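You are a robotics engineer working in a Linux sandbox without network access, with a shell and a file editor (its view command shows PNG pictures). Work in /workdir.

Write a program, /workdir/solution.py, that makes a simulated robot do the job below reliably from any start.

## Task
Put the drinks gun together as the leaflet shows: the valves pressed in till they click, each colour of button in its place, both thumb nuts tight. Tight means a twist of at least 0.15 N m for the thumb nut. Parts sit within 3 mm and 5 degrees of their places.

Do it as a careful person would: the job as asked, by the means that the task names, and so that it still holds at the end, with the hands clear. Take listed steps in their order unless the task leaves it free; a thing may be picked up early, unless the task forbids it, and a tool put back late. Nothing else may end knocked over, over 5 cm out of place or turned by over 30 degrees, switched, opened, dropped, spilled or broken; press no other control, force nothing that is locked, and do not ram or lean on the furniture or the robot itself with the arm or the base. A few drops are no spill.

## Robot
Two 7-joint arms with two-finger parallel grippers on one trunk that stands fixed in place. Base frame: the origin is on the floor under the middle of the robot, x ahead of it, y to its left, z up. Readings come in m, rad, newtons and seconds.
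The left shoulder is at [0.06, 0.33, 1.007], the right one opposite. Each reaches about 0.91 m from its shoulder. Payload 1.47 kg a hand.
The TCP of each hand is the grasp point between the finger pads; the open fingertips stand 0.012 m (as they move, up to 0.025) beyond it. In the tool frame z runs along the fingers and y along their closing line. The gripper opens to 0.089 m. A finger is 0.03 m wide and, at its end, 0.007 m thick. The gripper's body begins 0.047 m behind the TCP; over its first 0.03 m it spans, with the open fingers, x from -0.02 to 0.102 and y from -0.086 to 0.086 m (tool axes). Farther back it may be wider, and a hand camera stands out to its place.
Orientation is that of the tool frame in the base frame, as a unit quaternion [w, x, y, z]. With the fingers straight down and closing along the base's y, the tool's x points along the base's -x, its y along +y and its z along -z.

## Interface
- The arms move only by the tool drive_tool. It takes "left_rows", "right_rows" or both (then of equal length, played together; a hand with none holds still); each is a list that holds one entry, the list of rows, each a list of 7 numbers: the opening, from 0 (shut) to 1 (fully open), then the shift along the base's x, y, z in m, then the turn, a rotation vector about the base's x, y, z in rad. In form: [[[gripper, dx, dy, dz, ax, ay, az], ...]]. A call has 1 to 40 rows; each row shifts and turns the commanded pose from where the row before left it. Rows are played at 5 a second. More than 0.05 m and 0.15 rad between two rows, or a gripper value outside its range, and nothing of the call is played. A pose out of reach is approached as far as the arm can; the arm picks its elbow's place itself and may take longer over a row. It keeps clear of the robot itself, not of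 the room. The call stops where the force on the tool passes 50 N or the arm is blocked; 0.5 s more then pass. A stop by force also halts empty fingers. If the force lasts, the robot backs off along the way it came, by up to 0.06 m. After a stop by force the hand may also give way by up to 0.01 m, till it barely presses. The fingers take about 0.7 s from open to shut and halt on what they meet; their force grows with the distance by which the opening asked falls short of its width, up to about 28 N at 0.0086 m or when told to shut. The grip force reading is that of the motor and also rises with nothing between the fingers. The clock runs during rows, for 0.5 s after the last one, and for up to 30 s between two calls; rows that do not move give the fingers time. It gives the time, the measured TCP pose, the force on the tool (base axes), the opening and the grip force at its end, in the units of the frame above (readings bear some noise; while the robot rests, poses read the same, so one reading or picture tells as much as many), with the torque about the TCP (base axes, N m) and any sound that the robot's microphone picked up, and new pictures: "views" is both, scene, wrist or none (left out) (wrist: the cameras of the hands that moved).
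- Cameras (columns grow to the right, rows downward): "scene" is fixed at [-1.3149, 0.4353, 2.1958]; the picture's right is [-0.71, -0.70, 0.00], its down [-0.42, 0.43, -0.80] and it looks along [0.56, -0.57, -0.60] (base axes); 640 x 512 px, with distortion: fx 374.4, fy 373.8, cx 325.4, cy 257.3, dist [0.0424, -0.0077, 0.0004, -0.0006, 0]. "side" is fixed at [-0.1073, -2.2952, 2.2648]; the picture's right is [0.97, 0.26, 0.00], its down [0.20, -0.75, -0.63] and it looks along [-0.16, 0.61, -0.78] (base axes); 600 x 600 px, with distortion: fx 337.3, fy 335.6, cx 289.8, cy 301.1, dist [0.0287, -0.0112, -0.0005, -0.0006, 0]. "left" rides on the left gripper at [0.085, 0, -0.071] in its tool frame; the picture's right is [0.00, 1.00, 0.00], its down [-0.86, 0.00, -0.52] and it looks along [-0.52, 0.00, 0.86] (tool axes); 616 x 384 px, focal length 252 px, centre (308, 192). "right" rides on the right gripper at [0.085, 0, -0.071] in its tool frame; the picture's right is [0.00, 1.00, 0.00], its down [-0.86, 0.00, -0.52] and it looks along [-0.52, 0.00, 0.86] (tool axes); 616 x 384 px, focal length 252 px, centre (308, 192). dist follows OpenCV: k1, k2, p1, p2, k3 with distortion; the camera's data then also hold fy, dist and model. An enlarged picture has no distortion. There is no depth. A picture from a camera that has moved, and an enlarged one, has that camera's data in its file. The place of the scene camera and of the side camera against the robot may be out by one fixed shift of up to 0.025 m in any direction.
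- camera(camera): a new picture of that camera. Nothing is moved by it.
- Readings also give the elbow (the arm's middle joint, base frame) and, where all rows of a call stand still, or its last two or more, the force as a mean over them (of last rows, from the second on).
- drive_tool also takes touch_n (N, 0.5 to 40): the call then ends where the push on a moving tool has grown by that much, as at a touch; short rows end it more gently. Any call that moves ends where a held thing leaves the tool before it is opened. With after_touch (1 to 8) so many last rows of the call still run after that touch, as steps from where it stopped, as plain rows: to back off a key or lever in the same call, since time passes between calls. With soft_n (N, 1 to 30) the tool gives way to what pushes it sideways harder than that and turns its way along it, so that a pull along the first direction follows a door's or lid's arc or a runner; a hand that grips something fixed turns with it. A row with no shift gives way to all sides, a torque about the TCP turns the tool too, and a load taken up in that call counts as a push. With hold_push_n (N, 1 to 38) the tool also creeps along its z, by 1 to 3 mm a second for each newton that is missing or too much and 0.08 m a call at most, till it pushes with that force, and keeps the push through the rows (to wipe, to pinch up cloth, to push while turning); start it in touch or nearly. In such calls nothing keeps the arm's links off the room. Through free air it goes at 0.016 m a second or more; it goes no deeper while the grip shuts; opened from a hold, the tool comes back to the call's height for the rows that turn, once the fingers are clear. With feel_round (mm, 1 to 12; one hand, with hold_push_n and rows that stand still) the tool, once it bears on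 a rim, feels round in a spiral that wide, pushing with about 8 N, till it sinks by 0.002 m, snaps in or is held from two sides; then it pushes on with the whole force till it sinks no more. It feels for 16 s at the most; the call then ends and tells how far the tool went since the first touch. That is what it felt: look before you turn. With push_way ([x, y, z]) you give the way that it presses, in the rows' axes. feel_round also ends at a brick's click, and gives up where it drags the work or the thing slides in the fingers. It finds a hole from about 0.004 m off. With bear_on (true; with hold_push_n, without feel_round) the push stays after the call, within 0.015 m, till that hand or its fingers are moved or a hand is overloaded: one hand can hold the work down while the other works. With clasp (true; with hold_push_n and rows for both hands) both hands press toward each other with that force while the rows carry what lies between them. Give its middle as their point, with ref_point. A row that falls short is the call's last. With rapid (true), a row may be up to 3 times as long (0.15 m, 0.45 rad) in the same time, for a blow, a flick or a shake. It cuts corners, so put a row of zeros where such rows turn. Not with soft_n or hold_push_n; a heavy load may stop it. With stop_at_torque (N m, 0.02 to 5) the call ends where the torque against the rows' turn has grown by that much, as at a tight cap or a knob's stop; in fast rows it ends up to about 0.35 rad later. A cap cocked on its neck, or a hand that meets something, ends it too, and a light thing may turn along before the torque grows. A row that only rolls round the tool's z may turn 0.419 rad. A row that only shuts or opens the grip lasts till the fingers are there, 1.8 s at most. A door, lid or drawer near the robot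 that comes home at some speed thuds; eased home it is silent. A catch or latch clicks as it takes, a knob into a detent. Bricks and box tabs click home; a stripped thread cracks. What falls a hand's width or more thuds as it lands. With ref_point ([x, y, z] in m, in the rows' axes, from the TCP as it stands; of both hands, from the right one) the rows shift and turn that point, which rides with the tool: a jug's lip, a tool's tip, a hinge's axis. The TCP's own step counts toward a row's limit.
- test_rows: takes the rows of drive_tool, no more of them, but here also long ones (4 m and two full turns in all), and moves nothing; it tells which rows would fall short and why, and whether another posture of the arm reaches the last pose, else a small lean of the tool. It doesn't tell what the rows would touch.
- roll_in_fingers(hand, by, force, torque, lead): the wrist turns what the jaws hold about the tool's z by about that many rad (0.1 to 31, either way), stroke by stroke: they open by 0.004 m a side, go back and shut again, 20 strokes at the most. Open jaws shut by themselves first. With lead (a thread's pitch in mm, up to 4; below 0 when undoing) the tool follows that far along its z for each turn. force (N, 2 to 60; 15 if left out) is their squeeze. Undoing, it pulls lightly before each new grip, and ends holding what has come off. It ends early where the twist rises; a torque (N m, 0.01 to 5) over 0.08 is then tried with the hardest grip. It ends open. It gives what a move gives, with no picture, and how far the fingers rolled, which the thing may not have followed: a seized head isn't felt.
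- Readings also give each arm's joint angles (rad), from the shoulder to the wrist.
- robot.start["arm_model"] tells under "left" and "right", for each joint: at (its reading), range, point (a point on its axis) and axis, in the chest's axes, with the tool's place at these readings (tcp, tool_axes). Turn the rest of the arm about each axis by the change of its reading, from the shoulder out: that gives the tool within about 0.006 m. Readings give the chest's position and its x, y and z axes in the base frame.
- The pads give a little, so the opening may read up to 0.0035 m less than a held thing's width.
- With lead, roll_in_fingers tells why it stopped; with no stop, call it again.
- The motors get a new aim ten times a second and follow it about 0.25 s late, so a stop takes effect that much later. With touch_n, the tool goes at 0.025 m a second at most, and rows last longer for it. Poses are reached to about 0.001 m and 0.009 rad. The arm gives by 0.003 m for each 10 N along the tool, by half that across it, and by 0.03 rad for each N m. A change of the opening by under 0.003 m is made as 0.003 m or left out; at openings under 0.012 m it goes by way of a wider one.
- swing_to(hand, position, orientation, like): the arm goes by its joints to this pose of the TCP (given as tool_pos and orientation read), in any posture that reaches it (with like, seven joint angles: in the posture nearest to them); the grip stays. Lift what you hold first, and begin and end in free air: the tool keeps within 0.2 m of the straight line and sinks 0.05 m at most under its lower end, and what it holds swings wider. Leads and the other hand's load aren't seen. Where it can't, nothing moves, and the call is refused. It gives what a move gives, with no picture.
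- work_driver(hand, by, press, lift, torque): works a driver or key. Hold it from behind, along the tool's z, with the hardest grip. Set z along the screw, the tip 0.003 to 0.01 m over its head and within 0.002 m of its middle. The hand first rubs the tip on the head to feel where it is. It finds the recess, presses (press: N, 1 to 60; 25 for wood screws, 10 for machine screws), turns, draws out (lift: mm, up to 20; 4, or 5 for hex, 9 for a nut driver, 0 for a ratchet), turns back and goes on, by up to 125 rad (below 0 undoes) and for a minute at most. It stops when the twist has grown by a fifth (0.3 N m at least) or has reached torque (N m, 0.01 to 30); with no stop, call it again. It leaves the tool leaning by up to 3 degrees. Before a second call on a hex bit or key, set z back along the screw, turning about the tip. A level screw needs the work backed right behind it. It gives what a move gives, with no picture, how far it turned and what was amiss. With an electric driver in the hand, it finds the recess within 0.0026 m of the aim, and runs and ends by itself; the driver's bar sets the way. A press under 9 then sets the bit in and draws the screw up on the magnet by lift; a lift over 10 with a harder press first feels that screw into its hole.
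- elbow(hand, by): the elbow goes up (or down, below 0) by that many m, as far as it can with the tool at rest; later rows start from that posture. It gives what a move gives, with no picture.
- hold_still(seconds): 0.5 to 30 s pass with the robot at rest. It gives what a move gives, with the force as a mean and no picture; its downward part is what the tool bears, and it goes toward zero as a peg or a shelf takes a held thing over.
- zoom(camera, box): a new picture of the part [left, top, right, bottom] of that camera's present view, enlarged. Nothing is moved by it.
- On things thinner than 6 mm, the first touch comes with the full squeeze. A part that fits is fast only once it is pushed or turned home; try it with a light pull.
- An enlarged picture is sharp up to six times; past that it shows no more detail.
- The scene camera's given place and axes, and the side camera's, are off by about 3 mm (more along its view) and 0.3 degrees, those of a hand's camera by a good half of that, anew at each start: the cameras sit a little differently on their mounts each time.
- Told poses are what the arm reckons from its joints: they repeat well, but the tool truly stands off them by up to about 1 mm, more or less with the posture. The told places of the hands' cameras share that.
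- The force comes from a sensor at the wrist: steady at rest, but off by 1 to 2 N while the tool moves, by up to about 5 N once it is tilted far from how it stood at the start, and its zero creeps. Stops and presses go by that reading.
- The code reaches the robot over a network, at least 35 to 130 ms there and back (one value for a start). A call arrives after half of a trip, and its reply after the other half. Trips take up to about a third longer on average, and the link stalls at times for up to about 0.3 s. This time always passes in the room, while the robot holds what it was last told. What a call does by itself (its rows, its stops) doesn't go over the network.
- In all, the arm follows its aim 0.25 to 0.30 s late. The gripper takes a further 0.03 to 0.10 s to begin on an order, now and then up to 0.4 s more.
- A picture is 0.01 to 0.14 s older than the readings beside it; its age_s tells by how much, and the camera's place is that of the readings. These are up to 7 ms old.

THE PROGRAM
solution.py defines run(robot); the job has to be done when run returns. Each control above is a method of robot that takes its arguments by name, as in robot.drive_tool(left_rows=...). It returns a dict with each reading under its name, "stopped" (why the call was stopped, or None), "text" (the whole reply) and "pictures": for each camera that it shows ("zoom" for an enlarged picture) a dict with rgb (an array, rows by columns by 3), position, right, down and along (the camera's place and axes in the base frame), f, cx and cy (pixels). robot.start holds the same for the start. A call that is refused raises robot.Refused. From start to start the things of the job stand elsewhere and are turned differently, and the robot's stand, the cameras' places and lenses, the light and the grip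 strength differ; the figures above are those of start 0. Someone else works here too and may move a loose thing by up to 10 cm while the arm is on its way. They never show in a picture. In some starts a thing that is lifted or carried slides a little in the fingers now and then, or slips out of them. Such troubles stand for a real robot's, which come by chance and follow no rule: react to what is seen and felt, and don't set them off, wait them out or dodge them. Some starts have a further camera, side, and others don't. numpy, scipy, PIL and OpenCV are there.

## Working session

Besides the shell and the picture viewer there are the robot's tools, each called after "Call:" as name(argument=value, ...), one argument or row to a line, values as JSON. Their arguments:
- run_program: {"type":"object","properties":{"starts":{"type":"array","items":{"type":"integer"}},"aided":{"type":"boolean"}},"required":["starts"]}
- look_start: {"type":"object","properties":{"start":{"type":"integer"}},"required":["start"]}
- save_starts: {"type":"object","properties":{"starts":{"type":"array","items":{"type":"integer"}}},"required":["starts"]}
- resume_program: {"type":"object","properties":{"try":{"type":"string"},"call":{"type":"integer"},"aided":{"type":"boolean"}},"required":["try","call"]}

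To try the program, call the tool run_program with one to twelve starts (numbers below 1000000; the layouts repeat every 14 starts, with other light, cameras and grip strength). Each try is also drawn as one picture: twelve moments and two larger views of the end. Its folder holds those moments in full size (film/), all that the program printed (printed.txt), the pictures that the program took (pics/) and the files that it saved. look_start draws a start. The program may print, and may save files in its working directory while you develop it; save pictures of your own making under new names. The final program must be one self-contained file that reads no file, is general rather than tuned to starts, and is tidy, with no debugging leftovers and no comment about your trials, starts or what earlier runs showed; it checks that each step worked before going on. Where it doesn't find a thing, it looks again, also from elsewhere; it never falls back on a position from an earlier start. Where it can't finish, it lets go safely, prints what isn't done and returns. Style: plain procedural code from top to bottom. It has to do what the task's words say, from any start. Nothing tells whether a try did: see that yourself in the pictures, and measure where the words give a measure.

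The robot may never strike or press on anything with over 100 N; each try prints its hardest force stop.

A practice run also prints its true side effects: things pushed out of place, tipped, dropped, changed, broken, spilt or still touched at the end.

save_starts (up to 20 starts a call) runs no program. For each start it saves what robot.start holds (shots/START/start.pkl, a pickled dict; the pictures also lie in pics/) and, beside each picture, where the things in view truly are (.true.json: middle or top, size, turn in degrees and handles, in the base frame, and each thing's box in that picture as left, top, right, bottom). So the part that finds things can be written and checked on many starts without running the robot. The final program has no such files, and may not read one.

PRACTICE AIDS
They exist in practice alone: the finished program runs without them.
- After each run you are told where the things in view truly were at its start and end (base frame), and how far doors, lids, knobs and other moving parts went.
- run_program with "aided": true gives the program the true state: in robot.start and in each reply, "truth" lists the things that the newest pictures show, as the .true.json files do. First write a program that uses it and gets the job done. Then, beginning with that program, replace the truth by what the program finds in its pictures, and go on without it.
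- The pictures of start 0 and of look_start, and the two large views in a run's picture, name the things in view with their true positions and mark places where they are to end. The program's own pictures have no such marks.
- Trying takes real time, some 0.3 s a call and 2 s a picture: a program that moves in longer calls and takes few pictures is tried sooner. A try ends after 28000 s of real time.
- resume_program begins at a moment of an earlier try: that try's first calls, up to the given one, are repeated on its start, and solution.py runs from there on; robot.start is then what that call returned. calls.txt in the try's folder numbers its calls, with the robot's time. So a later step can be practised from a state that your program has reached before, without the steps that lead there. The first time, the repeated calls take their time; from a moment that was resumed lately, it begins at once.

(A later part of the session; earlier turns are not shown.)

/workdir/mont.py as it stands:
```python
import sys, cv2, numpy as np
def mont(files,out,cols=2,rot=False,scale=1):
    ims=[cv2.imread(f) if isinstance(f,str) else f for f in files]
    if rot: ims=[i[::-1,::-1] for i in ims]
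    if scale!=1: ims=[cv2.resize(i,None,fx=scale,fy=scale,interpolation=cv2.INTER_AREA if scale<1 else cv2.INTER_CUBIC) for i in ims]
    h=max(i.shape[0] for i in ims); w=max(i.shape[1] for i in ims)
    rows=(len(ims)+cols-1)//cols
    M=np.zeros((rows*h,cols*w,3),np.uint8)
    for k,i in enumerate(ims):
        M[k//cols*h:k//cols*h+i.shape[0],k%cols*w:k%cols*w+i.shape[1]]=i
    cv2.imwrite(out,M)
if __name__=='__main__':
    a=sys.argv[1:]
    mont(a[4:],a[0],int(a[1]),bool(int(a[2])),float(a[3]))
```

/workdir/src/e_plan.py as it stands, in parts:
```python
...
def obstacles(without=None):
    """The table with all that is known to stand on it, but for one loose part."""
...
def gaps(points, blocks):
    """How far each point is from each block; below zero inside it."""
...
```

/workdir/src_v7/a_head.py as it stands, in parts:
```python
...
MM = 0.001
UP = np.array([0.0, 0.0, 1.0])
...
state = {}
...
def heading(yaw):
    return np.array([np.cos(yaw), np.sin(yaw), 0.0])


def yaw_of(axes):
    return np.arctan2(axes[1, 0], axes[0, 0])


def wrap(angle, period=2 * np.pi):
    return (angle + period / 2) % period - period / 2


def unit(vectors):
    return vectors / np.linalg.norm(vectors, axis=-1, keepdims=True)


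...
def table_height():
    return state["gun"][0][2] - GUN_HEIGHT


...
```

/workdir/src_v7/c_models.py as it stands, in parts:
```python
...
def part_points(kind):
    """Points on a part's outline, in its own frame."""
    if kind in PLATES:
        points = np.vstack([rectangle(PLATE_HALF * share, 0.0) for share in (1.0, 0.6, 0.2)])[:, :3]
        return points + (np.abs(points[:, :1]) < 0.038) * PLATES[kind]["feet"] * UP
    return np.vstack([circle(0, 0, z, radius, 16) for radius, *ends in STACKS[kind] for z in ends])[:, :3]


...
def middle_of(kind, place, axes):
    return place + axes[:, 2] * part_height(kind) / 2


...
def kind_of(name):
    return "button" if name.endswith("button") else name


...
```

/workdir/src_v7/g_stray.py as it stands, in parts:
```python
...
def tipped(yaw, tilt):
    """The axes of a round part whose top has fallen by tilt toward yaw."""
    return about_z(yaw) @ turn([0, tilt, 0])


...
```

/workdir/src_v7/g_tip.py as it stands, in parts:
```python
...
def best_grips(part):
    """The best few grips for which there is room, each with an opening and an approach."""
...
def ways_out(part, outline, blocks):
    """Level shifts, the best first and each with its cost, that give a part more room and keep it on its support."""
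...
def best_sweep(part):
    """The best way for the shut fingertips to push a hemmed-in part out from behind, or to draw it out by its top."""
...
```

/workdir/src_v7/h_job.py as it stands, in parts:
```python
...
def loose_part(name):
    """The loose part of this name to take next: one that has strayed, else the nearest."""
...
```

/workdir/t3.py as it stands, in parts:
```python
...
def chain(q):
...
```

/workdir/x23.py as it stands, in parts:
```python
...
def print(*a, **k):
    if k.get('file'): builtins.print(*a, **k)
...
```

```bash
cd /workdir && ./S runs/033_start46 runs/033_start48 runs/033_start51 runs/034_start52 runs/034_start59 runs/034_start61 runs/040_start67 runs/040_start68 runs/040_start70 runs/040_start74 runs/050_start90 runs/050_start95 runs/050_start91 runs/050_start92 runs/050_start89 2>&1 | cut -c1-140 | head -150
```

```text
== runs/033_start46
[237] TROUBLE red button it is no longer where it was seen
[262] locate red button [606.53 -99.11 738.07] [-0. 0. 1.] 0.645 gap -1.207 False
[490] TROUBLE nut the part slipped out of the fingers
[520] locate nut [749.82 197.76 739.25] [-0.08 -0.93 0.37] 0.536 gap -2.121 False
[522] REGRIP nut left 1.308 yaw -1.661 tilt 0.0 1.192 axis [ 0.93 -0. -0.37] 2 0.023 0.036
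[542] locate nut [794.94 213.9 740.22] [0. 0. 1.] 0.556 gap -1.647 False
== runs/033_start48
[313] TROUBLE orange button the part slipped out of the fingers
[342] locate orange button [ 642.19 -206.16 739.63] [ 0.23 -0.97 -0.09] 0.651 gap 0.544 False
[344] REGRIP orange button right 12.731 yaw 1.803 tilt 0.0 -0.086 axis [-1. -0. 0.09] 2 0.019 0.032
[376] locate orange button [ 642.28 -159.73 737.47] [-0.97 -0.25 -0.07] 0.603 gap -1.732 False
[377] REGRIP orange button right 4.512 yaw 0.253 tilt 1.2 -0.35 axis [-0.43 0. -0.9 ] 2 0.016 0.029
[397] locate orange button [ 618.6 -184.98 738.96] [-0. 0. 1.] 0.752 gap 0.138 False
== runs/033_start51
[45] TROUBLE valve the part slipped out of the fingers
[71] locate valve [666.02 121.06 736.88] [ 0.91 0.41 -0.01] 0.545 gap -0.051 False
[73] REGRIP valve left 18.475 yaw 6.5 tilt 0.0 0.015 axis [ 1. -0. 0.01] 2 0.014 0.027
[93] locate valve [519.39 189.71 735.27] [-0.81 -0.58 -0.07] 0.502 gap -1.677 False
[94] REGRIP valve left 6.392 yaw 0.619 tilt 1.2 -0.35 axis [-0.42 -0. -0.91] 2 0.01 0.023
[119] locate valve [522.17 216.26 745.34] [-0. 0. 1.] 0.684 gap -0.173 False
== runs/034_start52
sed: can't read runs/034_start52/log.txt: No such file or directory
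== runs/034_start59
sed: can't read runs/034_start59/log.txt: No such file or directory
== runs/034_start61
sed: can't read runs/034_start61/log.txt: No such file or directory
== runs/040_start67
[259] TROUBLE red button the part slipped out of the fingers
[285] locate red button [612.29 -63.5 737.12] [ 0.1 0.07 -0.99] 0.711 gap -1.908 False
[287] REGRIP red button left 20.801 yaw 6.639 tilt 1.1 -0.35 axis [-0.83 0. 0.56] 2 0.019 0.032
[307] locate red button [517. -63.54 736.66] [-0.93 0.37 -0.06] 0.57 gap -2.016 False
[308] REGRIP red button left 4.63 yaw 5.9 tilt 1.2 -0.35 axis [-0.42 -0. -0.91] 2 0.016 0.029
[328] locate red button [516.97 -37.02 737.15] [ 0. -0. 1.] 0.736 gap -1.088 False
== runs/040_start68
[299] TROUBLE green button the part slipped out of the fingers
[327] locate green button [529.18 -1.62 737.82] [ 0.36 0.93 -0.1 ] 0.608 gap -0.844 False
[329] REGRIP green button right 16.1 yaw 1.197 tilt 1.2 1.2 axis [0.26 0. 0.96] 2 0.019 0.032
[356] locate green button [543.4 -59.86 738.22] [ 0.95 -0.3 -0.12] 0.555 gap -0.572 False
[360] REGRIP green button right 12.193 yaw -0.309 tilt 0.0 0.121 axis [ 0.99 -0. 0.12] 2 0.019 0.032
[381] locate green button [544.36 -86. 738.25] [-0.26 -0.96 -0.09] 0.593 gap -0.374 False
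[382] REGRIP green button right 5.632 yaw 1.311 tilt 1.2 -0.35 axis [-0.45 -0. -0.89] 2 0.016 0.029
[402] locate green button [ 519.29 -109.24 737.73] [-0. 0. 1.] 0.626 gap -0.705 False
== runs/040_start70
[427] TROUBLE nut the part slipped out of the fingers
[455] locate nut [696.33 126.99 739.88] [ 0. -0. -1.] 0.554 gap -0.959 False
[457] REGRIP nut right 16.242 yaw 0.425 tilt 1.1 -0.35 axis [-0.89 -0. 0.45] 2 0.013 0.026
[489] locate nut [ 543.7 -111.48 739.61] [-0.91 -0.4 0. ] 0.535 gap -1.314 False
[495] REGRIP nut right 0.727 yaw 0.416 tilt 1.2 -0.35 axis [-0.36 -0. -0.93] 2 0.023 0.036
[517] locate nut [ 516.51 -135.04 740.1 ] [-0. 0. 1.] 0.615 gap -0.556 False
== runs/040_start74
[308] TROUBLE orange button the part slipped out of the fingers
[334] locate orange button [ 733.75 -178.36 737.15] [-0. 0. 1.] 0.737 gap -1.741 False
[442] TROUBLE nut the part slipped out of the fingers
[472] locate nut [ 759.77 -202.55 741.13] [-0.61 -0.7 0.35] 0.617 gap 0.059 False
[474] REGRIP nut right 6.315 yaw -2.288 tilt 0.0 1.2 axis [ 0.93 -0. -0.35] 2 0.023 0.036
[494] locate nut [ 693.48 -158.44 740.49] [0. 0. 1.] 0.622 gap -0.865 False
== runs/050_start90
[171] TROUBLE valve the part slipped out of the fingers
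[215] locate valve [679.4 110.97 753.34] [ 0.99 -0.12 0. ] 0.539 gap -1.32 False
[222] REGRIP valve left 15.013 yaw -0.125 tilt 0.0 -0.002 axis [ 1. -0. -0.] 2 0.014 0.027
[254] locate valve [ 520.71 -136. 736. ] [-1. -0.04 0.02] 0.504 gap -1.992 False
[255] REGRIP valve left 3.612 yaw 0.04 tilt 1.2 -0.347 axis [-0.34 -0. -0.94] 2 0.01 0.023
[275] locate valve [ 519.66 -136.04 745.63] [0. 0. 1.] 0.695 gap -0.632 False
== runs/050_start95
[162] TROUBLE valve the part slipped out of the fingers
[188] locate valve [575.87 153.97 749.99] [-0.53 -0.85 0.01] 0.546 gap 0.501 False
[195] REGRIP valve right 5.517 yaw 1.014 tilt 1.2 -0.35 axis [-0.35 -0. -0.94] 2 0.01 0.023
[227] TROUBLE valve swing_to was refused: it found no way there; nothing moved
[241] TROUBLE valve swing_to was refused: it found no way there; nothing moved
[255] TROUBLE valve swing_to was refused: it found no way there; nothing moved
[294] locate valve [518.84 -59.47 745.91] [0. 0. 1.] 0.532 gap -0.03 False
== runs/050_start91
[415] TROUBLE nut it is no longer where it was seen
[442] locate nut [556.07 107.14 740.63] [ 0.91 -0.19 0.37] 0.565 gap -0.276 False
[444] REGRIP nut right 0.25 yaw -0.209 tilt 0.0 1.192 axis [ 0.93 0. -0.37] 2 0.023 0.036
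[458] TROUBLE nut the right hand did not get where it was sent (out of reach)
[492] locate nut [544.81 192.52 741.15] [-0. -0. 1.] 0.572 gap -0.13 False
== runs/050_start92
[332] TROUBLE white button the fingers did not shut on it
[358] locate white button [543.28 -35.17 737.78] [0. 0. 1.] 0.644 gap 0.272 False
== runs/050_start89
[332] REGRIP blue button right 4.561 yaw 5.027 tilt 0.0 0.0 axis [ 0. 0. -1.] 2 0.016 0.029
[364] locate blue button [618.11 -85.98 738.89] [ 0. -0. 1.] 0.725 gap 0.79 False
[385] TROUBLE blue button it is no longer where it was seen
[412] locate blue button [527.83 -52.22 737.58] [-0. -0. 1.] 0.657 gap -0.503 False
```

```bash
cd /workdir && awk -F'[][]' '$2>=195 && $2<=294' runs/050_start95/log.txt | grep -v "still" | cut -c1-250 | sed -E 's/ M \[[^]]*\]//' | head -110
```

```text
[195]   test ['every row is in reach', "{'every row is in reach': ''}"]
[195] REGRIP valve right 5.517 yaw 1.014 tilt 1.2 -0.35 axis [-0.35 -0.   -0.94] 2 0.01 0.023
[196]   test ['every row is in reach', "{'every row is in reach': ''}"]
[197]   drive r 12  t 254.6 [563.8 133.  807.4] F [0.89, 1.61, -1.08] w 22.6 0.1 j [-2.27 -1.03  2.73  1.83 -0.52 -1.05  0.49] 
[198]   test ['every row is in reach', "{'every row is in reach': ''}"]
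[199]   drive r 12  t 257.9 [694.8  16.  889.7] F [-1.04, -0.52, -0.71] w 88.9 0.1 j [-2.38 -0.68  2.87  1.52 -0.23  0.51  0.75] 
[200]   test ['every row is in reach', "{'every row is in reach': ''}"]
[201]   drive r 4  t 259.4 [642.4  14.1 890.4] F [-1.72, -0.39, -0.54] w 0.0 19.8 j [-2.06 -0.56  2.57  1.84 -0.34  0.28  0.96] 
[202]   drive r 3  t 260.7 [643.1  15.2 839.1] F [-1.3, -0.1, -0.8] w 0.0 19.8 j [-2.06 -0.68  2.56  1.84 -0.31  0.18  0.99] 
[203]   drive r 13 {'touch_n': 3.0} t 263.2 [643.4  14.8 830.3] F [-1.2, -0.4, -0.3] w 0.0 21.6 j [-2.06 -0.7   2.56  1.84 -0.3   0.16  0.99] stopped in row 10 (right hand): touch
[203] gun height right 803.826 -0.3 0.0
[204]   drive r 3  t 264.4 [643.2  14.3 879.9] F [-1.5, -0.2, -0.8] w 0.0 20.1 j [-2.04 -0.59  2.55  1.84 -0.29  0.26  0.93] 
[205]   test ['every row is in reach', "{'every row is in reach': ''}"]
[206]   drive r 4  t 266.0 [694.3  14.6 889.2] F [-0.93, 0.02, -0.79] w 88.9 0.2 j [-2.29 -0.69  2.76  1.54 -0.11  0.49  0.68] 
[207] gun [-1.35 -0.29  0.  ] -0.004 0.676 [754.56  15.32 803.83]
[208]   test ['every row is in reach', "{'every row is in reach': ''}"]
[209]   drive r 12  t 269.5 [563.2 133.7 806.8] F [1.1, 1.32, -0.79] w 22.6 0.1 j [-2.22 -1.05  2.68  1.82 -0.51 -1.07  0.54] 
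[210] measure valve [-0.25  0.    0.  ] [583.82 167.13 749.33] 0.52
[211]   drive r 2  t 270.8 [563.3 134.2 807. ] F [1.2, 1.3, -1.2] w 22.6 0.0 j [-2.2  -1.06  2.65  1.82 -0.5  -1.07  0.57] 
[212]   drive r 8 {'touch_n': 5} t 273.0 [563.4 134.1 766.9] F [0.1, 2.1, 0.0] w 22.6 0.0 j [-2.21 -1.17  2.66  1.75 -0.45 -1.11  0.55] 
[213]   drive r 1  t 274.0 [563.1 134.2 766.9] F [-0.28, 1.96, -0.41] w 10.1 27.8 j [-2.21 -1.17  2.66  1.75 -0.45 -1.11  0.55] 
[214]   drive r 7  t 276.0 [563.5 133.6 808.3] F [1.3, 1.1, -0.9] w 10.1 27.9 j [-2.2  -1.06  2.64  1.82 -0.52 -1.08  0.57] 
[215]   test ['right hand would fall short: row 3, 4, 5 (row 3: joint 7 at its end (1 is at the shoulder); short by 0.016 m and 0.209 rad; another posture of the arm reaches the last pose)']
[216]   test ['right hand would fall short: row 2, 3, 4 (row 2: the arm is stretched; short by 0.005 m and 0.175 rad; another posture of the arm reaches the last pose)']
[217]   test ['right hand would fall short: row 3, 4 (row 3: joint 6, 7 at its end (1 is at the shoulder); short by 0.043 m and 0.401 rad; another posture of the arm reaches the last pose)']
[218]   test ['right hand would fall short: row 2, 3, 4 (row 2: the arm is stretched; short by 0.004 m and 0.122 rad; another posture of the arm reaches the last pose)']
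[219]   test ['right hand would fall short: row 3, 4, 5 (row 3: joint 7 at its end (1 is at the shoulder); short by 0.018 m and 0.192 rad; another posture of the arm reaches the last pose)']
[220]   test ['right hand would fall short: row 4, 5, 6 (row 4: joint 7 at its end (1 is at the shoulder); short by 0.04 m and 0.559 rad; another posture of the arm reaches the last pose)']
[221]   test ['right hand would fall short: row 2, 3, 4 (row 2: the arm is stretched; short by 0.03 m and 0.157 rad; another posture of the arm reaches the last pose)']
[222]   test ['right hand would fall short: row 4, 5, 6 (row 4: joint 7 at its end (1 is at the shoulder); short by 0.055 m and 0.559 rad; another posture of the arm reaches the last pose)']
[223]   test ['right hand would fall short: row 3, 4 (row 3: joint 6 at its end (1 is at the shoulder); short by 0.068 m and 0.367 rad; another posture of the arm reaches the last pose)']
[224]   test ['right hand would fall short: row 3, 4, 5 (row 3: joint 7 at its end (1 is at the shoulder); short by 0.03 m and 0.279 rad; another posture of the arm reaches the last pose)']
[225]   test ['right hand would fall short: row 4, 5, 6 (row 4: joint 7 at its end (1 is at the shoulder); short by 0.019 m and 0.227 rad; another posture of the arm reaches the last pose)']
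[226]   drive r 5  t 279.7 [563.6 133.5 953.3] F [1.1, 1.8, -1.0] w 10.1 27.5 j [-2.15 -0.68  2.55  1.91 -0.8  -0.89  0.76] 
[226]   any posture
[227]   test ['right hand would fall short: row 3, 4, 5 (row 3: joint 7 at its end (1 is at the shoulder); short by 0.034 m and 0.401 rad; another posture of the arm reaches the last pose)']
[227] TROUBLE valve swing_to was refused: it found no way there; nothing moved
[228]   drive r 9 {'touch_n': 12} t 282.4 [564.5 134.2 999.2] F [1.4, 1.3, -1.0] w 10.1 27.4 j [-2.18 -0.57  2.56  1.89 -0.92 -0.81  0.85] 
[229]   test ['right hand would fall short: row 3, 4, 5 (row 3: joint 7 at its end (1 is at the shoulder); short by 0.036 m and 0.314 rad; another posture of the arm reaches the last pose)']
[230]   test ['right hand would fall short: row 3, 4, 5 (row 3: joint 6, 7 at its end (1 is at the shoulder); short by 0.007 m and 0.052 rad; another posture of the arm reaches the last pose)']
[231]   test ['right hand would fall short: row 3, 4, 5 (row 3: joint 7 at its end (1 is at the shoulder); short by 0.038 m and 0.401 rad; another posture of the arm reaches the last pose)']
[232]   test ['right hand would fall short: row 3, 4, 5 (row 3: joint 7 at its end (1 is at the shoulder); short by 0.043 m and 0.262 rad; another posture of the arm reaches the last pose)']
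[233]   test ['right hand would fall short: row 2, 3, 4 (row 2: the arm is stretched; short by 0.024 m and 0.227 rad; another posture of the arm reaches the last pose)']
[234]   test ['right hand would fall short: row 3, 4, 5, 6 (row 3: joint 7 at its end (1 is at the shoulder); short by 0.018 m and 0.175 rad; another posture of the arm reaches the last pose)']
[235]   test ['right hand would fall short: row 2, 3, 4 (row 2: the arm is stretched; short by 0.015 m and 0.105 rad; another posture of the arm reaches the last pose)']
[236]   test ['right hand would fall short: row 3, 4, 5, 6 (row 3: joint 7 at its end (1 is at the shoulder); short by 0.017 m and 0.157 rad; another posture of the arm reaches the last pose)']
[237]   test ['right hand would fall short: row 3, 4 (row 3: joint 6 at its end (1 is at the shoulder); short by 0.085 m and 0.401 rad; another posture of the arm reaches the last pose)']
[238]   test ['right hand would fall short: row 3, 4, 5 (row 3: joint 7 at its end (1 is at the shoulder); short by 0.049 m and 0.384 rad; another posture of the arm reaches the last pose)']
[239]   test ['right hand would fall short: row 3, 4, 5 (row 3: joint 7 at its end (1 is at the shoulder); short by 0.031 m and 0.367 rad; another posture of the arm reaches the last pose)']
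[240]   drive r 2  t 285.4 [ 565.1  134.7 1039.5] F [1.2, 1.3, -1.2] w 10.1 28.4 j [-2.18 -0.5   2.55  1.83 -1.07 -0.74  0.99] 
[240]   any posture
[241]   test ['right hand would fall short: row 3, 4, 5, 6 (row 3: joint 7 at its end (1 is at the shoulder); short by 0.047 m and 0.576 rad; another posture of the arm reaches the last pose)']
[241] TROUBLE valve swing_to was refused: it found no way there; nothing moved
[242]   drive r 10 {'touch_n': 12} t 288.4 [ 565.6  135.  1085.4] F [1.3, 1.1, -1.0] w 10.1 28.1 j [-2.22 -0.44  2.58  1.72 -1.28 -0.68  1.21] 
[243]   test ['right hand would fall short: row 3, 4, 5 (row 3: joint 7 at its end (1 is at the shoulder); short by 0.049 m and 0.367 rad; another posture of the arm reaches the last pose)']
[244]   test ['right hand would fall short: row 3, 4, 5, 6 (row 3: joint 7 at its end (1 is at the shoulder); short by 0.03 m and 0.227 rad; another posture of the arm reaches the last pose)']
[245]   test ['right hand would fall short: row 3, 4, 5 (row 3: the arm is stretched; short by 0.074 m and 0.384 rad; another posture of the arm reaches the last pose)']
[246]   test ['right hand would fall short: row 3, 4, 5 (row 3: joint 7 at its end (1 is at the shoulder); short by 0.057 m and 0.314 rad; another posture of the arm reaches the last pose)']
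[247]   test ['right hand would fall short: row 3, 4, 5 (row 3: joint 7 at its end (1 is at the shoulder); short by 0.072 m and 0.454 rad; another posture of the arm reaches the last pose)']
[248]   test ['right hand would fall short: row 2, 3, 4 (row 2: the arm is stretched; short by 0.083 m and 0.349 rad; another posture of the arm reaches the last pose)']
[249]   test ['right hand would fall short: row 2, 3, 4 (row 2: the arm is stretched; short by 0.034 m and 0.192 rad; another posture of the arm reaches the last pose)']
[250]   test ['right hand would fall short: row 3, 4, 5 (row 3: the arm is stretched; short by 0.048 m and 0.367 rad; another posture of the arm reaches the last pose)']
[251]   test ['right hand would fall short: row 2, 3, 4 (row 2: the arm is stretched; short by 0.055 m and 0.262 rad; another posture of the arm reaches the last pose)']
[252]   test ['right hand would fall short: row 3, 4, 5 (row 3: joint 7 at its end (1 is at the shoulder); short by 0.067 m and 0.436 rad; another posture of the arm reaches the last pose)']
[253]   test ['right hand would fall short: row 2, 3, 4, 5 (row 2: joint 7 at its end (1 is at the shoulder); short by 0.003 m and 0.035 rad; another posture of the arm reaches the last pose)']
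[254]   drive r 2  t 291.1 [ 567.1  135.  1124.5] F [1.3, 1.7, -1.0] w 10.1 28.2 j [-2.22 -0.43  2.55  1.57 -1.49 -0.68  1.46] 
[254]   any posture
[255]   test ['right hand would fall short: row 2, 3, 4, 5, 6 (row 2: joint 7 at its end (1 is at the shoulder); short by 0.02 m and 0.244 rad; another posture of the arm reaches the last pose)']
[255] TROUBLE valve swing_to was refused: it found no way there; nothing moved
[256]   drive r 10 {'touch_n': 12} t 294.0 [ 567.4  135.  1170. ] F [1.0, 1.3, -1.0] w 10.1 28.3 j [-2.21 -0.45  2.5   1.36 -1.7  -0.73  1.76] 
[257]   test ['right hand would fall short: row 3, 4, 5 (row 3: joint 7 at its end (1 is at the shoulder); short by 0.08 m and 0.471 rad; another posture of the arm reaches the last pose)']
[258]   test ['right hand would fall short: row 3, 4, 5, 6 (row 3: joint 7 at its end (1 is at the shoulder); short by 0.051 m and 0.332 rad; another posture of the arm reaches the last pose)']
[259]   test ['right hand would fall short: row 3, 4, 5, 6 (row 3: joint 7 at its end (1 is at the shoulder); short by 0.063 m and 0.384 rad; another posture of the arm reaches the last pose)']
[260]   test ['right hand would fall short: row 2, 3, 4, 5 (row 2: joint 7 at its end (1 is at the shoulder); short by 0.021 m and 0.122 rad; another posture of the arm reaches the last pose)']
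[261]   test ['right hand would fall short: row 2, 3, 4, 5 (row 2: the arm is stretched; short by 0.01 m and 0.07 rad; another posture of the arm reaches the last pose)']
[262]   test ['every row is in reach', "{'every row is in reach': ''}"]
[263]   test ['every row is in reach', "{'every row is in reach': ''}"]
[264]   drive r 19  t 299.8 [507.8 -48.7 809.9] F [-0.85, -0.47, -0.59] w 9.7 27.7 j [-1.96 -1.08  2.2   1.24 -2.63 -1.07  1.19] 
[265]   drive r 4  t 301.2 [508.5 -48.4 778.6] F [-1.01, -0.67, -0.44] w 9.7 28.0 j [-1.96 -1.13  2.21  1.25 -2.59 -1.03  1.19] 
[266]   drive r 11 {'touch_n': 2.0} t 303.6 [508.4 -48.5 769.3] F [-0.5, -0.5, 0.0] w 9.7 27.6 j [-1.96 -1.15  2.21  1.25 -2.58 -1.01  1.18] stopped in row 9 (right hand): touch
[267]   drive r 1  t 304.6 [508.4 -48.6 769.3] F [-0.65, -0.36, -0.22] w 19.5 0.1 j [-1.96 -1.15  2.21  1.25 -2.58 -1.01  1.18] 
[268]   drive r 5  t 306.3 [507.7 -48.1 814.8] F [-0.8, -0.3, -0.3] w 19.5 0.1 j [-1.94 -1.09  2.15  1.24 -2.58 -1.09  1.16] 
[269]   drive r 4  t 307.8 [507.7 -48.3 956.9] F [-0.9, -0.3, -0.5] w 88.9 0.1 j [-2.   -0.98  2.05  0.99 -2.63 -1.41  1.14] 
[270]   swing r 0  t 312.6 [ 359.7 -379.2 1036.6] F [-1.4, -0.5, -1.1] w 88.9 0.1 j [-0.3  -1.06  0.06  2.79  0.22  0.94 -0.35] 
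[271]   test ['every row is in reach', "{'every row is in reach': ''}"]
[272]   drive l 17  t 316.8 [ 654.4 -109.8  926.3] F [0.38, -0.97, -0.29] w 88.9 0.2 j [-1.91 -0.87  2.35  1.31  0.3   0.74  0.6 ] 
[274]   test ['every row is in reach', "{'every row is in reach': ''}"]
[275]   drive l 7  t 319.1 [ 473.5 -110.1  926.3] F [-0.51, 0.06, -0.31] w 88.9 0.1 j [-1.24 -0.56  2.05  1.94  0.11  0.59  0.88] 
[277]   test ['every row is in reach', "{'every row is in reach': ''}"]
[278]   drive l 8  t 321.6 [ 638.4 -164.8  816.1] F [0.5, -0.63, -0.45] w 88.9 0.1 j [-1.93 -1.1   2.43  1.19  0.32  0.64  0.73] 
[280]   test ['every row is in reach', "{'every row is in reach': ''}"]
[281]   drive l 12  t 325.1 [637.4 194.9 815.6] F [0.15, -0.21, -0.59] w 88.9 0.0 j [-2.39 -0.49  2.69  2.19  0.4   0.    0.01] 
[283]   test ['every row is in reach', "{'every row is in reach': ''}"]
[284]   drive l 8  t 327.7 [472.9 139.2 925.1] F [-0.6, -0.35, -0.2] w 88.9 0.1 j [-0.55 -0.46  1.11  2.61  0.36  0.31  0.29] 
[286]   test ['every row is in reach', "{'every row is in reach': ''}"]
[287]   drive l 7  t 330.1 [652.4 139.9 926. ] F [0.45, -0.37, -0.46] w 88.9 0.1 j [-1.95 -0.43  2.25  2.02  0.33  0.35  0.16] 
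[289]   test ['every row is in reach', "{'every row is in reach': ''}"]
[290]   drive l 10  t 334.9 [442.9 -58.8 822. ] F [-0.18, -0.51, -0.48] w 88.9 0.0 j [-1.18 -0.67  2.09  2.24  0.35  0.27  0.78] 
[292]   test ['every row is in reach', "{'every row is in reach': ''}"]
[293]   drive l 6  t 337.1 [ 443.5 -188.1  821.7] F [0.09, -0.66, -0.54] w 88.9 0.1 j [-1.31 -0.91  2.2   1.75  0.38  0.55  0.9 ] 
[294] locate valve [519.25 -58.33 736.38] [518.84 -59.47 745.91] [0. 0. 1.] 0.532 gap -0.03 False
```

```bash
cd /workdir && awk -F'[][]' '$2>=442 && $2<=470' runs/050_start91/log.txt | grep -v "still" | cut -c1-330 | sed -E 's/ M \[[^]]*\]//' | head -40; echo; awk -F'[][]' '$2>=324 && $2<=336' runs/050_start92/log.txt | grep -v "still" | cut -c1-250 | sed -E 's/ M \[[^]]*\]//'; grep "50 N" runs/050_start91/log.txt | cut -c1-250
```

```text
[442] locate nut [557.35 106.92 736.28] [556.07 107.14 740.63] [ 0.91 -0.19  0.37] 0.565 gap -0.276 False
[444]   test ['every row is in reach', "{'every row is in reach': ''}"]
[444] REGRIP nut right 0.25 yaw -0.209 tilt 0.0 1.192 axis [ 0.93  0.   -0.37] 2 0.023 0.036
[445]   test ['every row is in reach', "{'every row is in reach': ''}"]
[446]   drive r 9  t 562.1 [564.9 105.  800.6] F [-0.1, 0.37, -0.19] w 36.0 0.0 j [ 0.21  1.06  0.85  1.21 -0.78  1.19  1.28] 
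[447] measure nut [ 0.68 -0.05  0.  ] [546.74 109.21 736.84] 0.599
[448]   drive r 2  t 563.3 [565.5 105.3 800.3] F [-0.3, 0.0, -0.2] w 35.6 0.0 j [ 0.21  1.06  0.85  1.21 -0.78  1.19  1.28] 
[449]   drive r 8 {'touch_n': 5} t 565.5 [565.4 105.6 760.4] F [-0.4, 0.0, -0.1] w 35.6 0.1 j [ 0.23  1.11  0.81  1.22 -0.8   1.13  1.29] 
[450]   drive r 1  t 566.8 [565.6 105.6 760.7] F [-0.35, 0.23, -0.04] w 22.1 27.2 j [ 0.23  1.11  0.81  1.22 -0.8   1.13  1.29] 
[451]   drive r 7  t 568.8 [565.5 105.2 802.7] F [-0.5, 0.0, -0.6] w 22.1 28.1 j [ 0.21  1.06  0.86  1.2  -0.79  1.2   1.29] 
[452]   test ['every row is in reach', "{'every row is in reach': ''}"]
[453]   test ['every row is in reach', "{'every row is in reach': ''}"]
[454]   drive r 15  t 574.0 [534.5 105.5 797.8] F [0.76, 0.82, -1.65] w 22.1 28.1 j [-0.15  0.9   0.89  2.04 -3.06  0.71  2.39] 
[455]   drive r 6  t 575.8 [534.9 105.  954.1] F [1.2, 0.1, -1.2] w 22.1 28.1 j [-0.28  0.52  1.06  2.03 -2.77  0.39  2.37] 
[455]   any posture
[456]   swing r 0  t 576.8 [533.2 105.7 953.8] F [1.0, 0.5, -1.7] w 22.1 27.9 j [-0.36  0.59  1.15  2.04 -2.72  0.43  2.25] 
[457]   drive r 8  t 579.0 [533.9 105.8 796.3] F [0.91, 0.59, -2.12] w 22.1 27.1 j [-0.21  0.98  0.96  2.05 -3.06  0.73  2.29] 
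[458]   drive r 4  t 580.3 [534.9 105.5 778. ] F [0.7, 0.5, -1.8] w 22.1 27.6 j [-0.53  1.65  1.25  2.04 -3.07  0.78  1.54] right hand out of reach, approached as far as the arm can: row 2 (row 2: joint 5 at its end (1 is at the shoulder); short by 0.012 m and 0.0 rad)
[458] TROUBLE nut the right hand did not get where it was sent (out of reach)
[459]   drive r 10 {'touch_n': 12} t 582.9 [535.  105.6 822.5] F [0.8, 0.5, -2.0] w 22.1 28.3 j [-0.55  1.57  1.32  2.09 -2.95  0.8   1.5 ] 
[460]   test ['right hand would fall short: row 2 (row 2: joint 5 at its end (1 is at the shoulder); short by 0.016 m and 0.0 rad; another posture of the arm reaches the last pose)']
[461]   test ['right hand would fall short: row 2 (row 2: joint 5 at its end (1 is at the shoulder); short by 0.029 m and 0.017 rad; another posture of the arm reaches the last pose)']
[462]   test ['every row is in reach', "{'every row is in reach': ''}"]
[463]   test ['every row is in reach', "{'every row is in reach': ''}"]
[464]   drive r 5  t 586.1 [534.5 179.8 795.8] F [0.88, 0.77, -1.88] w 22.1 27.8 j [-0.31  1.64  1.31  1.85 -2.96  0.72  1.48] 
[465]   drive r 4  t 587.5 [534.7 179.4 765.4] F [1.01, 0.56, -1.5] w 22.1 28.2 j [-0.3   1.7   1.28  1.81 -3.06  0.7   1.52] 
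[466]   drive r 11 {'touch_n': 2.0} t 589.9 [534.8 180.2 757.3] F [0.8, 0.9, -0.6] w 22.1 28.1 j [-0.29  1.71  1.27  1.79 -3.07  0.69  1.52] stopped in row 9 (right hand): touch
[467]   drive r 1  t 590.9 [534.5 179.9 758. ] F [0.84, 0.64, -1.19] w 32.0 0.0 j [-0.29  1.71  1.27  1.79 -3.06  0.7   1.52] 
[468]   drive r 5  t 592.5 [534.  179.3 802.5] F [1.0, 0.6, -1.4] w 32.0 0.1 j [-0.32  1.63  1.31  1.86 -2.96  0.72  1.49] 
[469]   test ['every row is in reach', "{'every row is in reach': ''}"]
[470]   drive r 11  t 595.5 [ 653.  -109.5  925.6] F [-0.32, -0.14, -1.25] w 88.8 0.0 j [-0.71  1.23  1.65  1.87 -1.73  1.34  1.23] 

[324]   drive l 4  t 390.4 [711.   57.9 889.9] F [-0.68, 0.47, -0.23] w 88.7 0.1 j [-0.4   0.88  0.97  1.6  -0.79  0.56 -0.01] 
[325] gun [0.06 0.35 0.  ] 0.0 0.633 [754.94  15.01 802.43]
[325] seated orange button [-0.12  0.7   0.  ] 0.71
[325] CHECKPOINT b11
[326]   test ['every row is in reach', "{'every row is in reach': ''}"]
[326] PLAN white button left cost 5.258 1.326 (0.75, 0, 0, 0) yaws 0.668 0.787
[327]   test ['every row is in reach', "{'every row is in reach': ''}"]
[328]   drive l 15  t 394.7 [625.4 -56.3 807.9] F [-0.08, 0.09, -0.33] w 28.8 0.1 j [ 0.62  0.94  0.3   1.27 -1.12  1.2   2.04] 
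[329] measure white button [ 0.2  -0.85  0.  ] [631.21 -53.53 728.93] 0.519
[330]   drive l 2  t 395.9 [625.4 -57.6 807.7] F [-0.2, 0.0, -0.1] w 28.8 0.0 j [ 0.62  0.94  0.3   1.26 -1.12  1.2   2.04] 
[331]   drive l 9 {'touch_n': 5} t 398.3 [625.6 -57.7 767. ] F [-0.2, 0.0, -0.1] w 28.8 0.1 j [ 0.61  1.02  0.32  1.24 -1.16  1.17  2.09] 
[332]   drive l 1  t 399.4 [625.7 -57.7 767.1] F [-0.2, 0.05, -0.17] w 0.0 22.6 j [ 0.61  1.02  0.32  1.24 -1.16  1.17  2.09] 
[332] TROUBLE white button the fingers did not shut on it
[333]   drive l 1  t 400.4 [625.7 -57.7 767.2] F [-0.21, 0.07, -0.14] w 5.9 0.1 j [ 0.61  1.02  0.32  1.24 -1.16  1.17  2.09] 
[334]   drive l 6  t 402.2 [625.2 -57.4 812.3] F [-0.3, -0.1, -0.2] w 5.9 0.0 j [ 0.6   0.93  0.33  1.26 -1.13  1.21  2.04] 
[335]   test ['every row is in reach', "{'every row is in reach': ''}"]
[336]   drive l 8  t 404.5 [ 654.4 -109.2  926.1] F [-0.35, -0.28, -0.19] w 88.7 0.0 j [ 0.35  0.79  0.57  1.27 -0.96  0.93  1.21] 
[212]   drive r 4  t 272.9 [725.6  -0.1 846.7] F [-4.61, -2.7, 42.09] M [0.06, 0.06, 0.08] w 0.0 22.3 j [-2.27 -0.85  2.57  1.51  1.51  0.51 -1.42] heard: snap | stopped in row 4 (right hand): the force on the tool passed its limit at 50 N (the readi
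```

```bash
cd /workdir && cat > t35.py <<'EOF'
from dev import *
import sys, time
def log(*a): pass
def load(run,name):
    n,d=pickle.load(open(f'/workdir/runs/{run}/cp_{name}.pkl','rb')); state.update(d)
load('050_start94','b5')
state['loose']=[p for p in state['loose'] if p['kind']!='valve']
axes=tipped(0.0,np.pi/2); mid=np.array([756.9,82.8,736.6])*MM
part=dict(kind='valve',name='valve',pose=(mid-middle_of('valve',0,axes),axes),support=.4,sure=True)
state['loose'].append(part)
ret=[p for p in state['loose'] if p['kind']=='retainer'][0]
print(ret['pose'][0]/MM, yaw_of(ret['pose'][1]), state['gun'][0]/MM)
p0=ret['pose']
for d in (0,10,15,20,25,200):
    ret['pose']=(p0[0]+np.array([0,d*MM,0]),p0[1])
    t=time.time(); g=best_grips(part); s=best_sweep(part)
    print(d,[round(x['cost'],1) for x in g], s['cost'], (s['out'][0][0]-s['in'][-1][0])/MM if 'in' in s else None, s.get('press'), round(time.time()-t,1))
    print('   ways',[(round(c,1),np.round(w/MM)) for c,w in ways_out(part,part['pose'][0]+part_points('valve')@axes.T,obstacles(part))[:5]])
EOF
python3 t35.py; cat x23.py
```

```text
[774.48 113.91 741.63] -0.04338202105316711 [755.01  14.62 803.13]
0 [] 36.30316137768002 [  0. -12.   0.] 0.003 7.5
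   ways [(np.float64(26.0), array([  6., -10.,   0.])), (np.float64(26.1), array([ 8., -8.,  0.])), (np.float64(26.1), array([  3., -12.,   0.])), (np.float64(26.1), array([ 14., -14.,   0.])), (np.float64(26.2), array([ 17., -10.,   0.]))]
10 [] 31.020642102884686 [ 8.49 -8.49  0.  ] 0.003 7.7
   ways [(np.float64(24.2), array([10., -6.,  0.])), (np.float64(24.3), array([ 8., -8.,  0.])), (np.float64(24.4), array([12., -3.,  0.])), (np.float64(24.5), array([ 17., -10.,   0.])), (np.float64(24.5), array([19., -5.,  0.]))]
15 [] 30.40795216195952 [10.39 -6.    0.  ] 0.003 5.8
   ways [(np.float64(23.4), array([12., -3.,  0.])), (np.float64(23.5), array([10., -6.,  0.])), (np.float64(23.7), array([12.,  0.,  0.])), (np.float64(23.8), array([19., -5.,  0.])), (np.float64(23.8), array([ 8., -8.,  0.]))]
20 [] 29.385293704648486 [11.59  3.11  0.  ] 0.003 5.4
   ways [(np.float64(22.7), array([12., -3.,  0.])), (np.float64(22.8), array([12.,  0.,  0.])), (np.float64(23.1), array([10., -6.,  0.])), (np.float64(23.2), array([12.,  3.,  0.])), (np.float64(23.2), array([20.,  0.,  0.]))]
25 [] 28.915370868498936 [11.59  3.11  0.  ] 0.003 5.4
   ways [(np.float64(22.5), array([12.,  0.,  0.])), (np.float64(22.6), array([12., -3.,  0.])), (np.float64(22.8), array([12.,  3.,  0.])), (np.float64(22.9), array([20.,  0.,  0.])), (np.float64(23.0), array([10., -6.,  0.]))]
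200 [] 28.915370868498936 [11.59  3.11  0.  ] 0.003 5.8
   ways [(np.float64(22.5), array([12.,  0.,  0.])), (np.float64(22.6), array([12., -3.,  0.])), (np.float64(22.8), array([12.,  3.,  0.])), (np.float64(22.9), array([20.,  0.,  0.])), (np.float64(23.0), array([10., -6.,  0.]))]


# harness: lay round parts at the edges
_WHERE = ['far']
_rng = np.random.default_rng()
import builtins
def print(*a, **k):
    if k.get('file'): builtins.print(*a, **k)
def _rel(p): return np.round((p - state['gun'][0]) @ state['gun'][1] / MM)
def _drop(part):
    kind = part['kind']; best = None
    for hand in HANDS:
        for a in np.radians(np.arange(-60, 61, 15)):
            style = (0.0, 0, 0, 0); ang = bearing(hand, part['pose'][0]) + a - yaw_of(part['pose'][1])
            pick = pick_pose(part, ang, style)
            c = pose_cost(hand, pick, hand_points(GRIPS[kind]['take']), obstacles(part)) + _rng.random()
            if best is None or c < best[0]: best = c, dict(hand=hand, pick=pick, pick_turn=ang, style=style, yaw=yaw_of(state['gun'][1]))
    if not np.isfinite(best[0]): return False
    plan = best[1]; hand = plan['hand']; use(hand)
    if hand not in state['calibrated']: inspect_gun(hand, plan['yaw'])
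    take(part, plan)
    offset, turned = state['held']['in_hand']; pts = np.vstack([hand_points(state['held']['width'] + 5 * MM), load_points()])
    s = 1 if hand == 'left' else -1
    for _ in range(6000):
        if _WHERE[0] == 'far': x, y = _rng.uniform(60, 84), s * _rng.uniform(50, 220)
        else: x, y = _rng.uniform(-70, 40), s * _rng.uniform(235, 262)
        spot = on_gun(np.array([x, y, -73.5 + _rng.uniform(20, 30)]) * MM)
        yaw = yaw_of(state['gun'][1]) + _rng.uniform(-1.7, 1.7)
        axes = leaning(yaw, _rng.uniform(0.9, 1.2)); target = spot - axes @ middle_of(kind, offset, turned), axes
        if reach_cost(hand, target) > 4 or room(pts, target, surroundings()) < -4 * MM: continue
        path, cost = approach_to(target, pts, obstacles())
        if cost < 12: break
    else:
        raise Trouble('no drop pose')
    travel(hand, path[0]); go(hand, *path[1:], pace=8 * MM, touch_n=6)
    w = state['held']['width']; state['held'] = None
    set_jaws(hand, w + 5 * MM); go(hand, *path[::-1], pace=8 * MM)
    log('DROP', part['name'], _rel(spot)); return True
def run(robot):
    steps = [("valve", [bore]) for bore in BORES] + [("retainer", [np.zeros(3)])]
    steps += [(f"{colour} button", [bore]) for colour, bore in zip(LEAFLET_COLOURS, BORES)]
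    steps += [("face plate", [np.zeros(3)]), ("nut", STUDS), ("nut", STUDS)]
    begin(robot)
    state["wanted"] = [name for name, _ in steps]
    find_gun(); state["gun"] = raised(state["gun"], feel_handle(state["working"])); survey_kit(); checkpoint("b0")
    names = ['nut', 'valve', 'valve'] + [c + ' button' for c in _rng.permutation(LEAFLET_COLOURS)[:2]] + ['nut']
    for name in names:
        _WHERE[0] = 'far' if _rng.random() < (0.7 if 'button' in name else 0.35) else 'side'
        parts = [p for p in state['loose'] if p['name'] == name and 'sure' not in p and not p.get('used')]
        if not parts: continue
        try:
            if not _drop(parts[0]): continue
        except Trouble as t:
            log('SKIP', t); back_off(); take_stock(); continue
        kind, first, fails = kind_of(name), None, 0
        for attempt in range(5):
            try:
                if attempt: back_off()
                take_stock(); snapshot()
                part = loose_part(name)
                if first is None: first = _rel(middle_of(kind, *part['pose'])), np.round(part['pose'][1][:, 2] @ state['gun'][1], 1)
                n0 = _N[0]; _pk.dump({k: v for k, v in state.items() if k not in ('robot', 'first_views')}, open(f'case{n0}.pkl', 'wb'))
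                plan = fetch(part, [(STUDS[1] if kind == 'nut' else BORES[4]) + SEAT_HEIGHTS[kind] * UP])
                held = state['held']; spot = set_down(plan['hand'], clear_spot(plan['hand'], plan['tilt']))
                state['loose'].append(dict(kind=kind, name=name, used=True, pose=(np.append(spot[:2], table_height()), np.eye(3))))
                builtins.print('OK', name, *first, attempt); log('RECOVERED', name); break
            except Trouble as t:
                log('TROUBLE', name, t); fails += 'no hand' in str(t) or 'nowhere' in str(t)
                if fails > 0: attempt = 4
                if attempt == 4:
                    builtins.print('FAILED', name, first, t, _N[0]); log('FAILED', name); back_off()
                    for p in state['loose']:
                        if p['name'] == name and 'sure' in p: del p['sure']; p['used'] = True
                    if missing(name): state['wanted'].remove(name)
                    break
    stand_clear()
```

```bash
cd /workdir && cat > t36.py <<'EOF'
# offline: sample rolled-to-rest strays, see whether a chain of sweeps leads to a grip
from dev import *
import sys, time
def log(*a): pass
seed=int(sys.argv[1]); N=int(sys.argv[2])
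def load(run,name):
    n,d=pickle.load(open(f'/workdir/runs/{run}/cp_{name}.pkl','rb')); state.update(d)
def rel(p): return np.round((p-state['gun'][0])@state['gun'][1]/MM)
def make(i):
    rng=np.random.default_rng(i)
    while True:
        s=rng.choice([88,89,90,91,92,93,95,96,97,98,99]); b=rng.choice([0,1,2,3,4,5,7,8,9,10,11,12,14,15])
        load(f'050_start{s}',f'b{b}'); state['mishaps']=[]
        name=state['wanted'][0]; kind=kind_of(name)
        src=loose_part(name); state['loose']=[p for p in state['loose'] if p is not src]
        blocks=obstacles()
        for _ in range(200):
            p=src['pose'][0]+rng.random()*(state['gun'][0]-src['pose'][0])+rng.normal(0,0.025,3)
            yaw=rng.uniform(0,2*np.pi); way=heading(yaw+np.pi/2)
            tilt={'valve':np.pi/2,'button':np.pi/2+0.09,'nut':np.pi/2-0.38}[kind]
            def posed(p,yaw):
                axes=tipped(yaw,tilt); place=p-middle_of(kind,0,axes); pts=place+part_points(kind)@axes.T
                place=place+UP*(table_height()-pts[:,2].min()); return place,axes
            def gap(p,yaw):
                place,axes=posed(p,yaw); g=gaps(place+part_points(kind)@axes.T,blocks[1:]).min(axis=0); return g.min(),g.argmin()+1
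            if gap(p,yaw)[0]<0: continue
            hit=None
            for _ in range(int(rng.exponential(40))):
                g,k=gap(p+MM*way,yaw)
                if g<0: hit=k;break
                p=p+MM*way
            if hit is not None and rng.random()<0.6 and blocks[hit][3]>0.003:
                y2=yaw+wrap(blocks[hit][2]-yaw,np.pi/2); q=p-10*MM*way; w2=heading(y2+np.pi/2)
                if gap(q,y2)[0]>0:
                    for _ in range(30):
                        if gap(q+MM*w2,y2)[0]<0: break
                        q=q+MM*w2
                    p,yaw=q,y2
            x,y,_=rel(p)
            if x<-260 or x>80 or abs(y)>255: continue
            part=dict(kind=kind,name=name,pose=posed(p,yaw),sure=True,support=.5); state['loose'].append(part)
            return s,b,part
if __name__=='__main__':
  ids=range(seed,seed+N) if len(sys.argv)<4 else [int(a) for a in sys.argv[3:]]
  for i in ids:
    s,b,part=make(i); t=time.time(); chain=[]; start=rel(middle_of(part['kind'],*part['pose'])); ax=np.round(part['pose'][1][:,2]@state['gun'][1],1)
    res='LOOP'
    for _ in range(6):
        grips=best_grips(part); least=min([np.inf]+[g['cost'] for g in grips])
        sweep=best_sweep(part) if least>22 else None
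        if sweep and sweep['cost']<least:
            sh=sweep['out'][0][0]-sweep['in'][-1][0]
            if not sweep['press']: sh=sh-3*MM*unit(sh)
            chain.append(f"{'draw' if sweep['press'] else 'push'}{np.round(sh[:2]@state['gun'][1][:2,:2]/MM)}")
            part['pose']=(part['pose'][0]+sh,part['pose'][1])
        elif grips: res=f"OK {least:.0f}"; break
        else: res='DEAD'; break
    print(i,s,b,part['kind'],start[:2],ax[:2],*chain,res,f'{time.time()-t:.0f}s',flush=True)
EOF
export OMP_NUM_THREADS=1 OPENBLAS_NUM_THREADS=1; (timeout 560 python3 t36.py 0 150 > /tmp/a.txt 2>&1 &  timeout 560 python3 t36.py 150 150 > /tmp/b.txt 2>&1; wait); cat /tmp/a.txt /tmp/b.txt | wc -l; cat /tmp/a.txt /tmp/b.txt | grep -E "DEAD|LOOP|draw|push|Error"
```

```text
91
9 92 14 nut [-44. -83.] [ 0.8 -0.5] draw[-12.   3.] draw[-12.   3.] OK 5 24s
16 93 8 button [-96. -48.] [1.  0.1] draw[  0. -12.] OK 22 42s
19 95 5 valve [-37.  72.] [ 0.9 -0.4] draw[-12.  -3.] draw[-12.   0.] OK 18 55s
20 98 3 valve [-44.  98.] [0.9 0.4] draw[ -0. -12.] draw[ -3. -12.] draw[ -6. -10.] draw[12.  3.] OK 33 98s
22 97 5 valve [-53.  69.] [ 0.1 -1. ] draw[-12.  -0.] draw[-12.  -0.] OK 16 57s
25 93 2 valve [43. 57.] [-0.2 -1. ] push[19.  5.] push[12.  3.] draw[9. 8.] OK 33 15s
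29 99 0 valve [-121.  121.] [ 0.2 -1. ] draw[-8. 29.] OK 21 42s
32 98 2 valve [-89.  71.] [ 1.  -0.2] draw[-19.  -5.] OK 20 33s
154 91 9 button [-60. -50.] [0.9 0.5] draw[-26. -15.] OK 24 50s
160 88 8 button [-95. -77.] [-0.7  0.8] draw[-6. 10.] OK 22 58s
161 99 7 button [  2. -51.] [ 0.9 -0.3] DEAD 12s
170 97 12 button [31. 60.] [ 0.6 -0.8] draw[-12.   3.] OK 14 36s
171 97 1 valve [-55.  88.] [ 0.1 -1. ] draw[ 0. 80.] OK 13 30s
175 97 8 button [-65. -87.] [0.2 1. ] draw[ 6. 10.] OK 15 39s
179 99 14 nut [25. 52.] [-0.9  0.4] draw[-9.  8.] OK 10 16s
198 92 12 button [  6. -49.] [ 1. -0.] draw[-9. -8.] draw[-45.   0.] OK 24 30s
202 90 4 valve [-99. 130.] [-1.   0.1] draw[ 0. 12.] OK 23 30s
```

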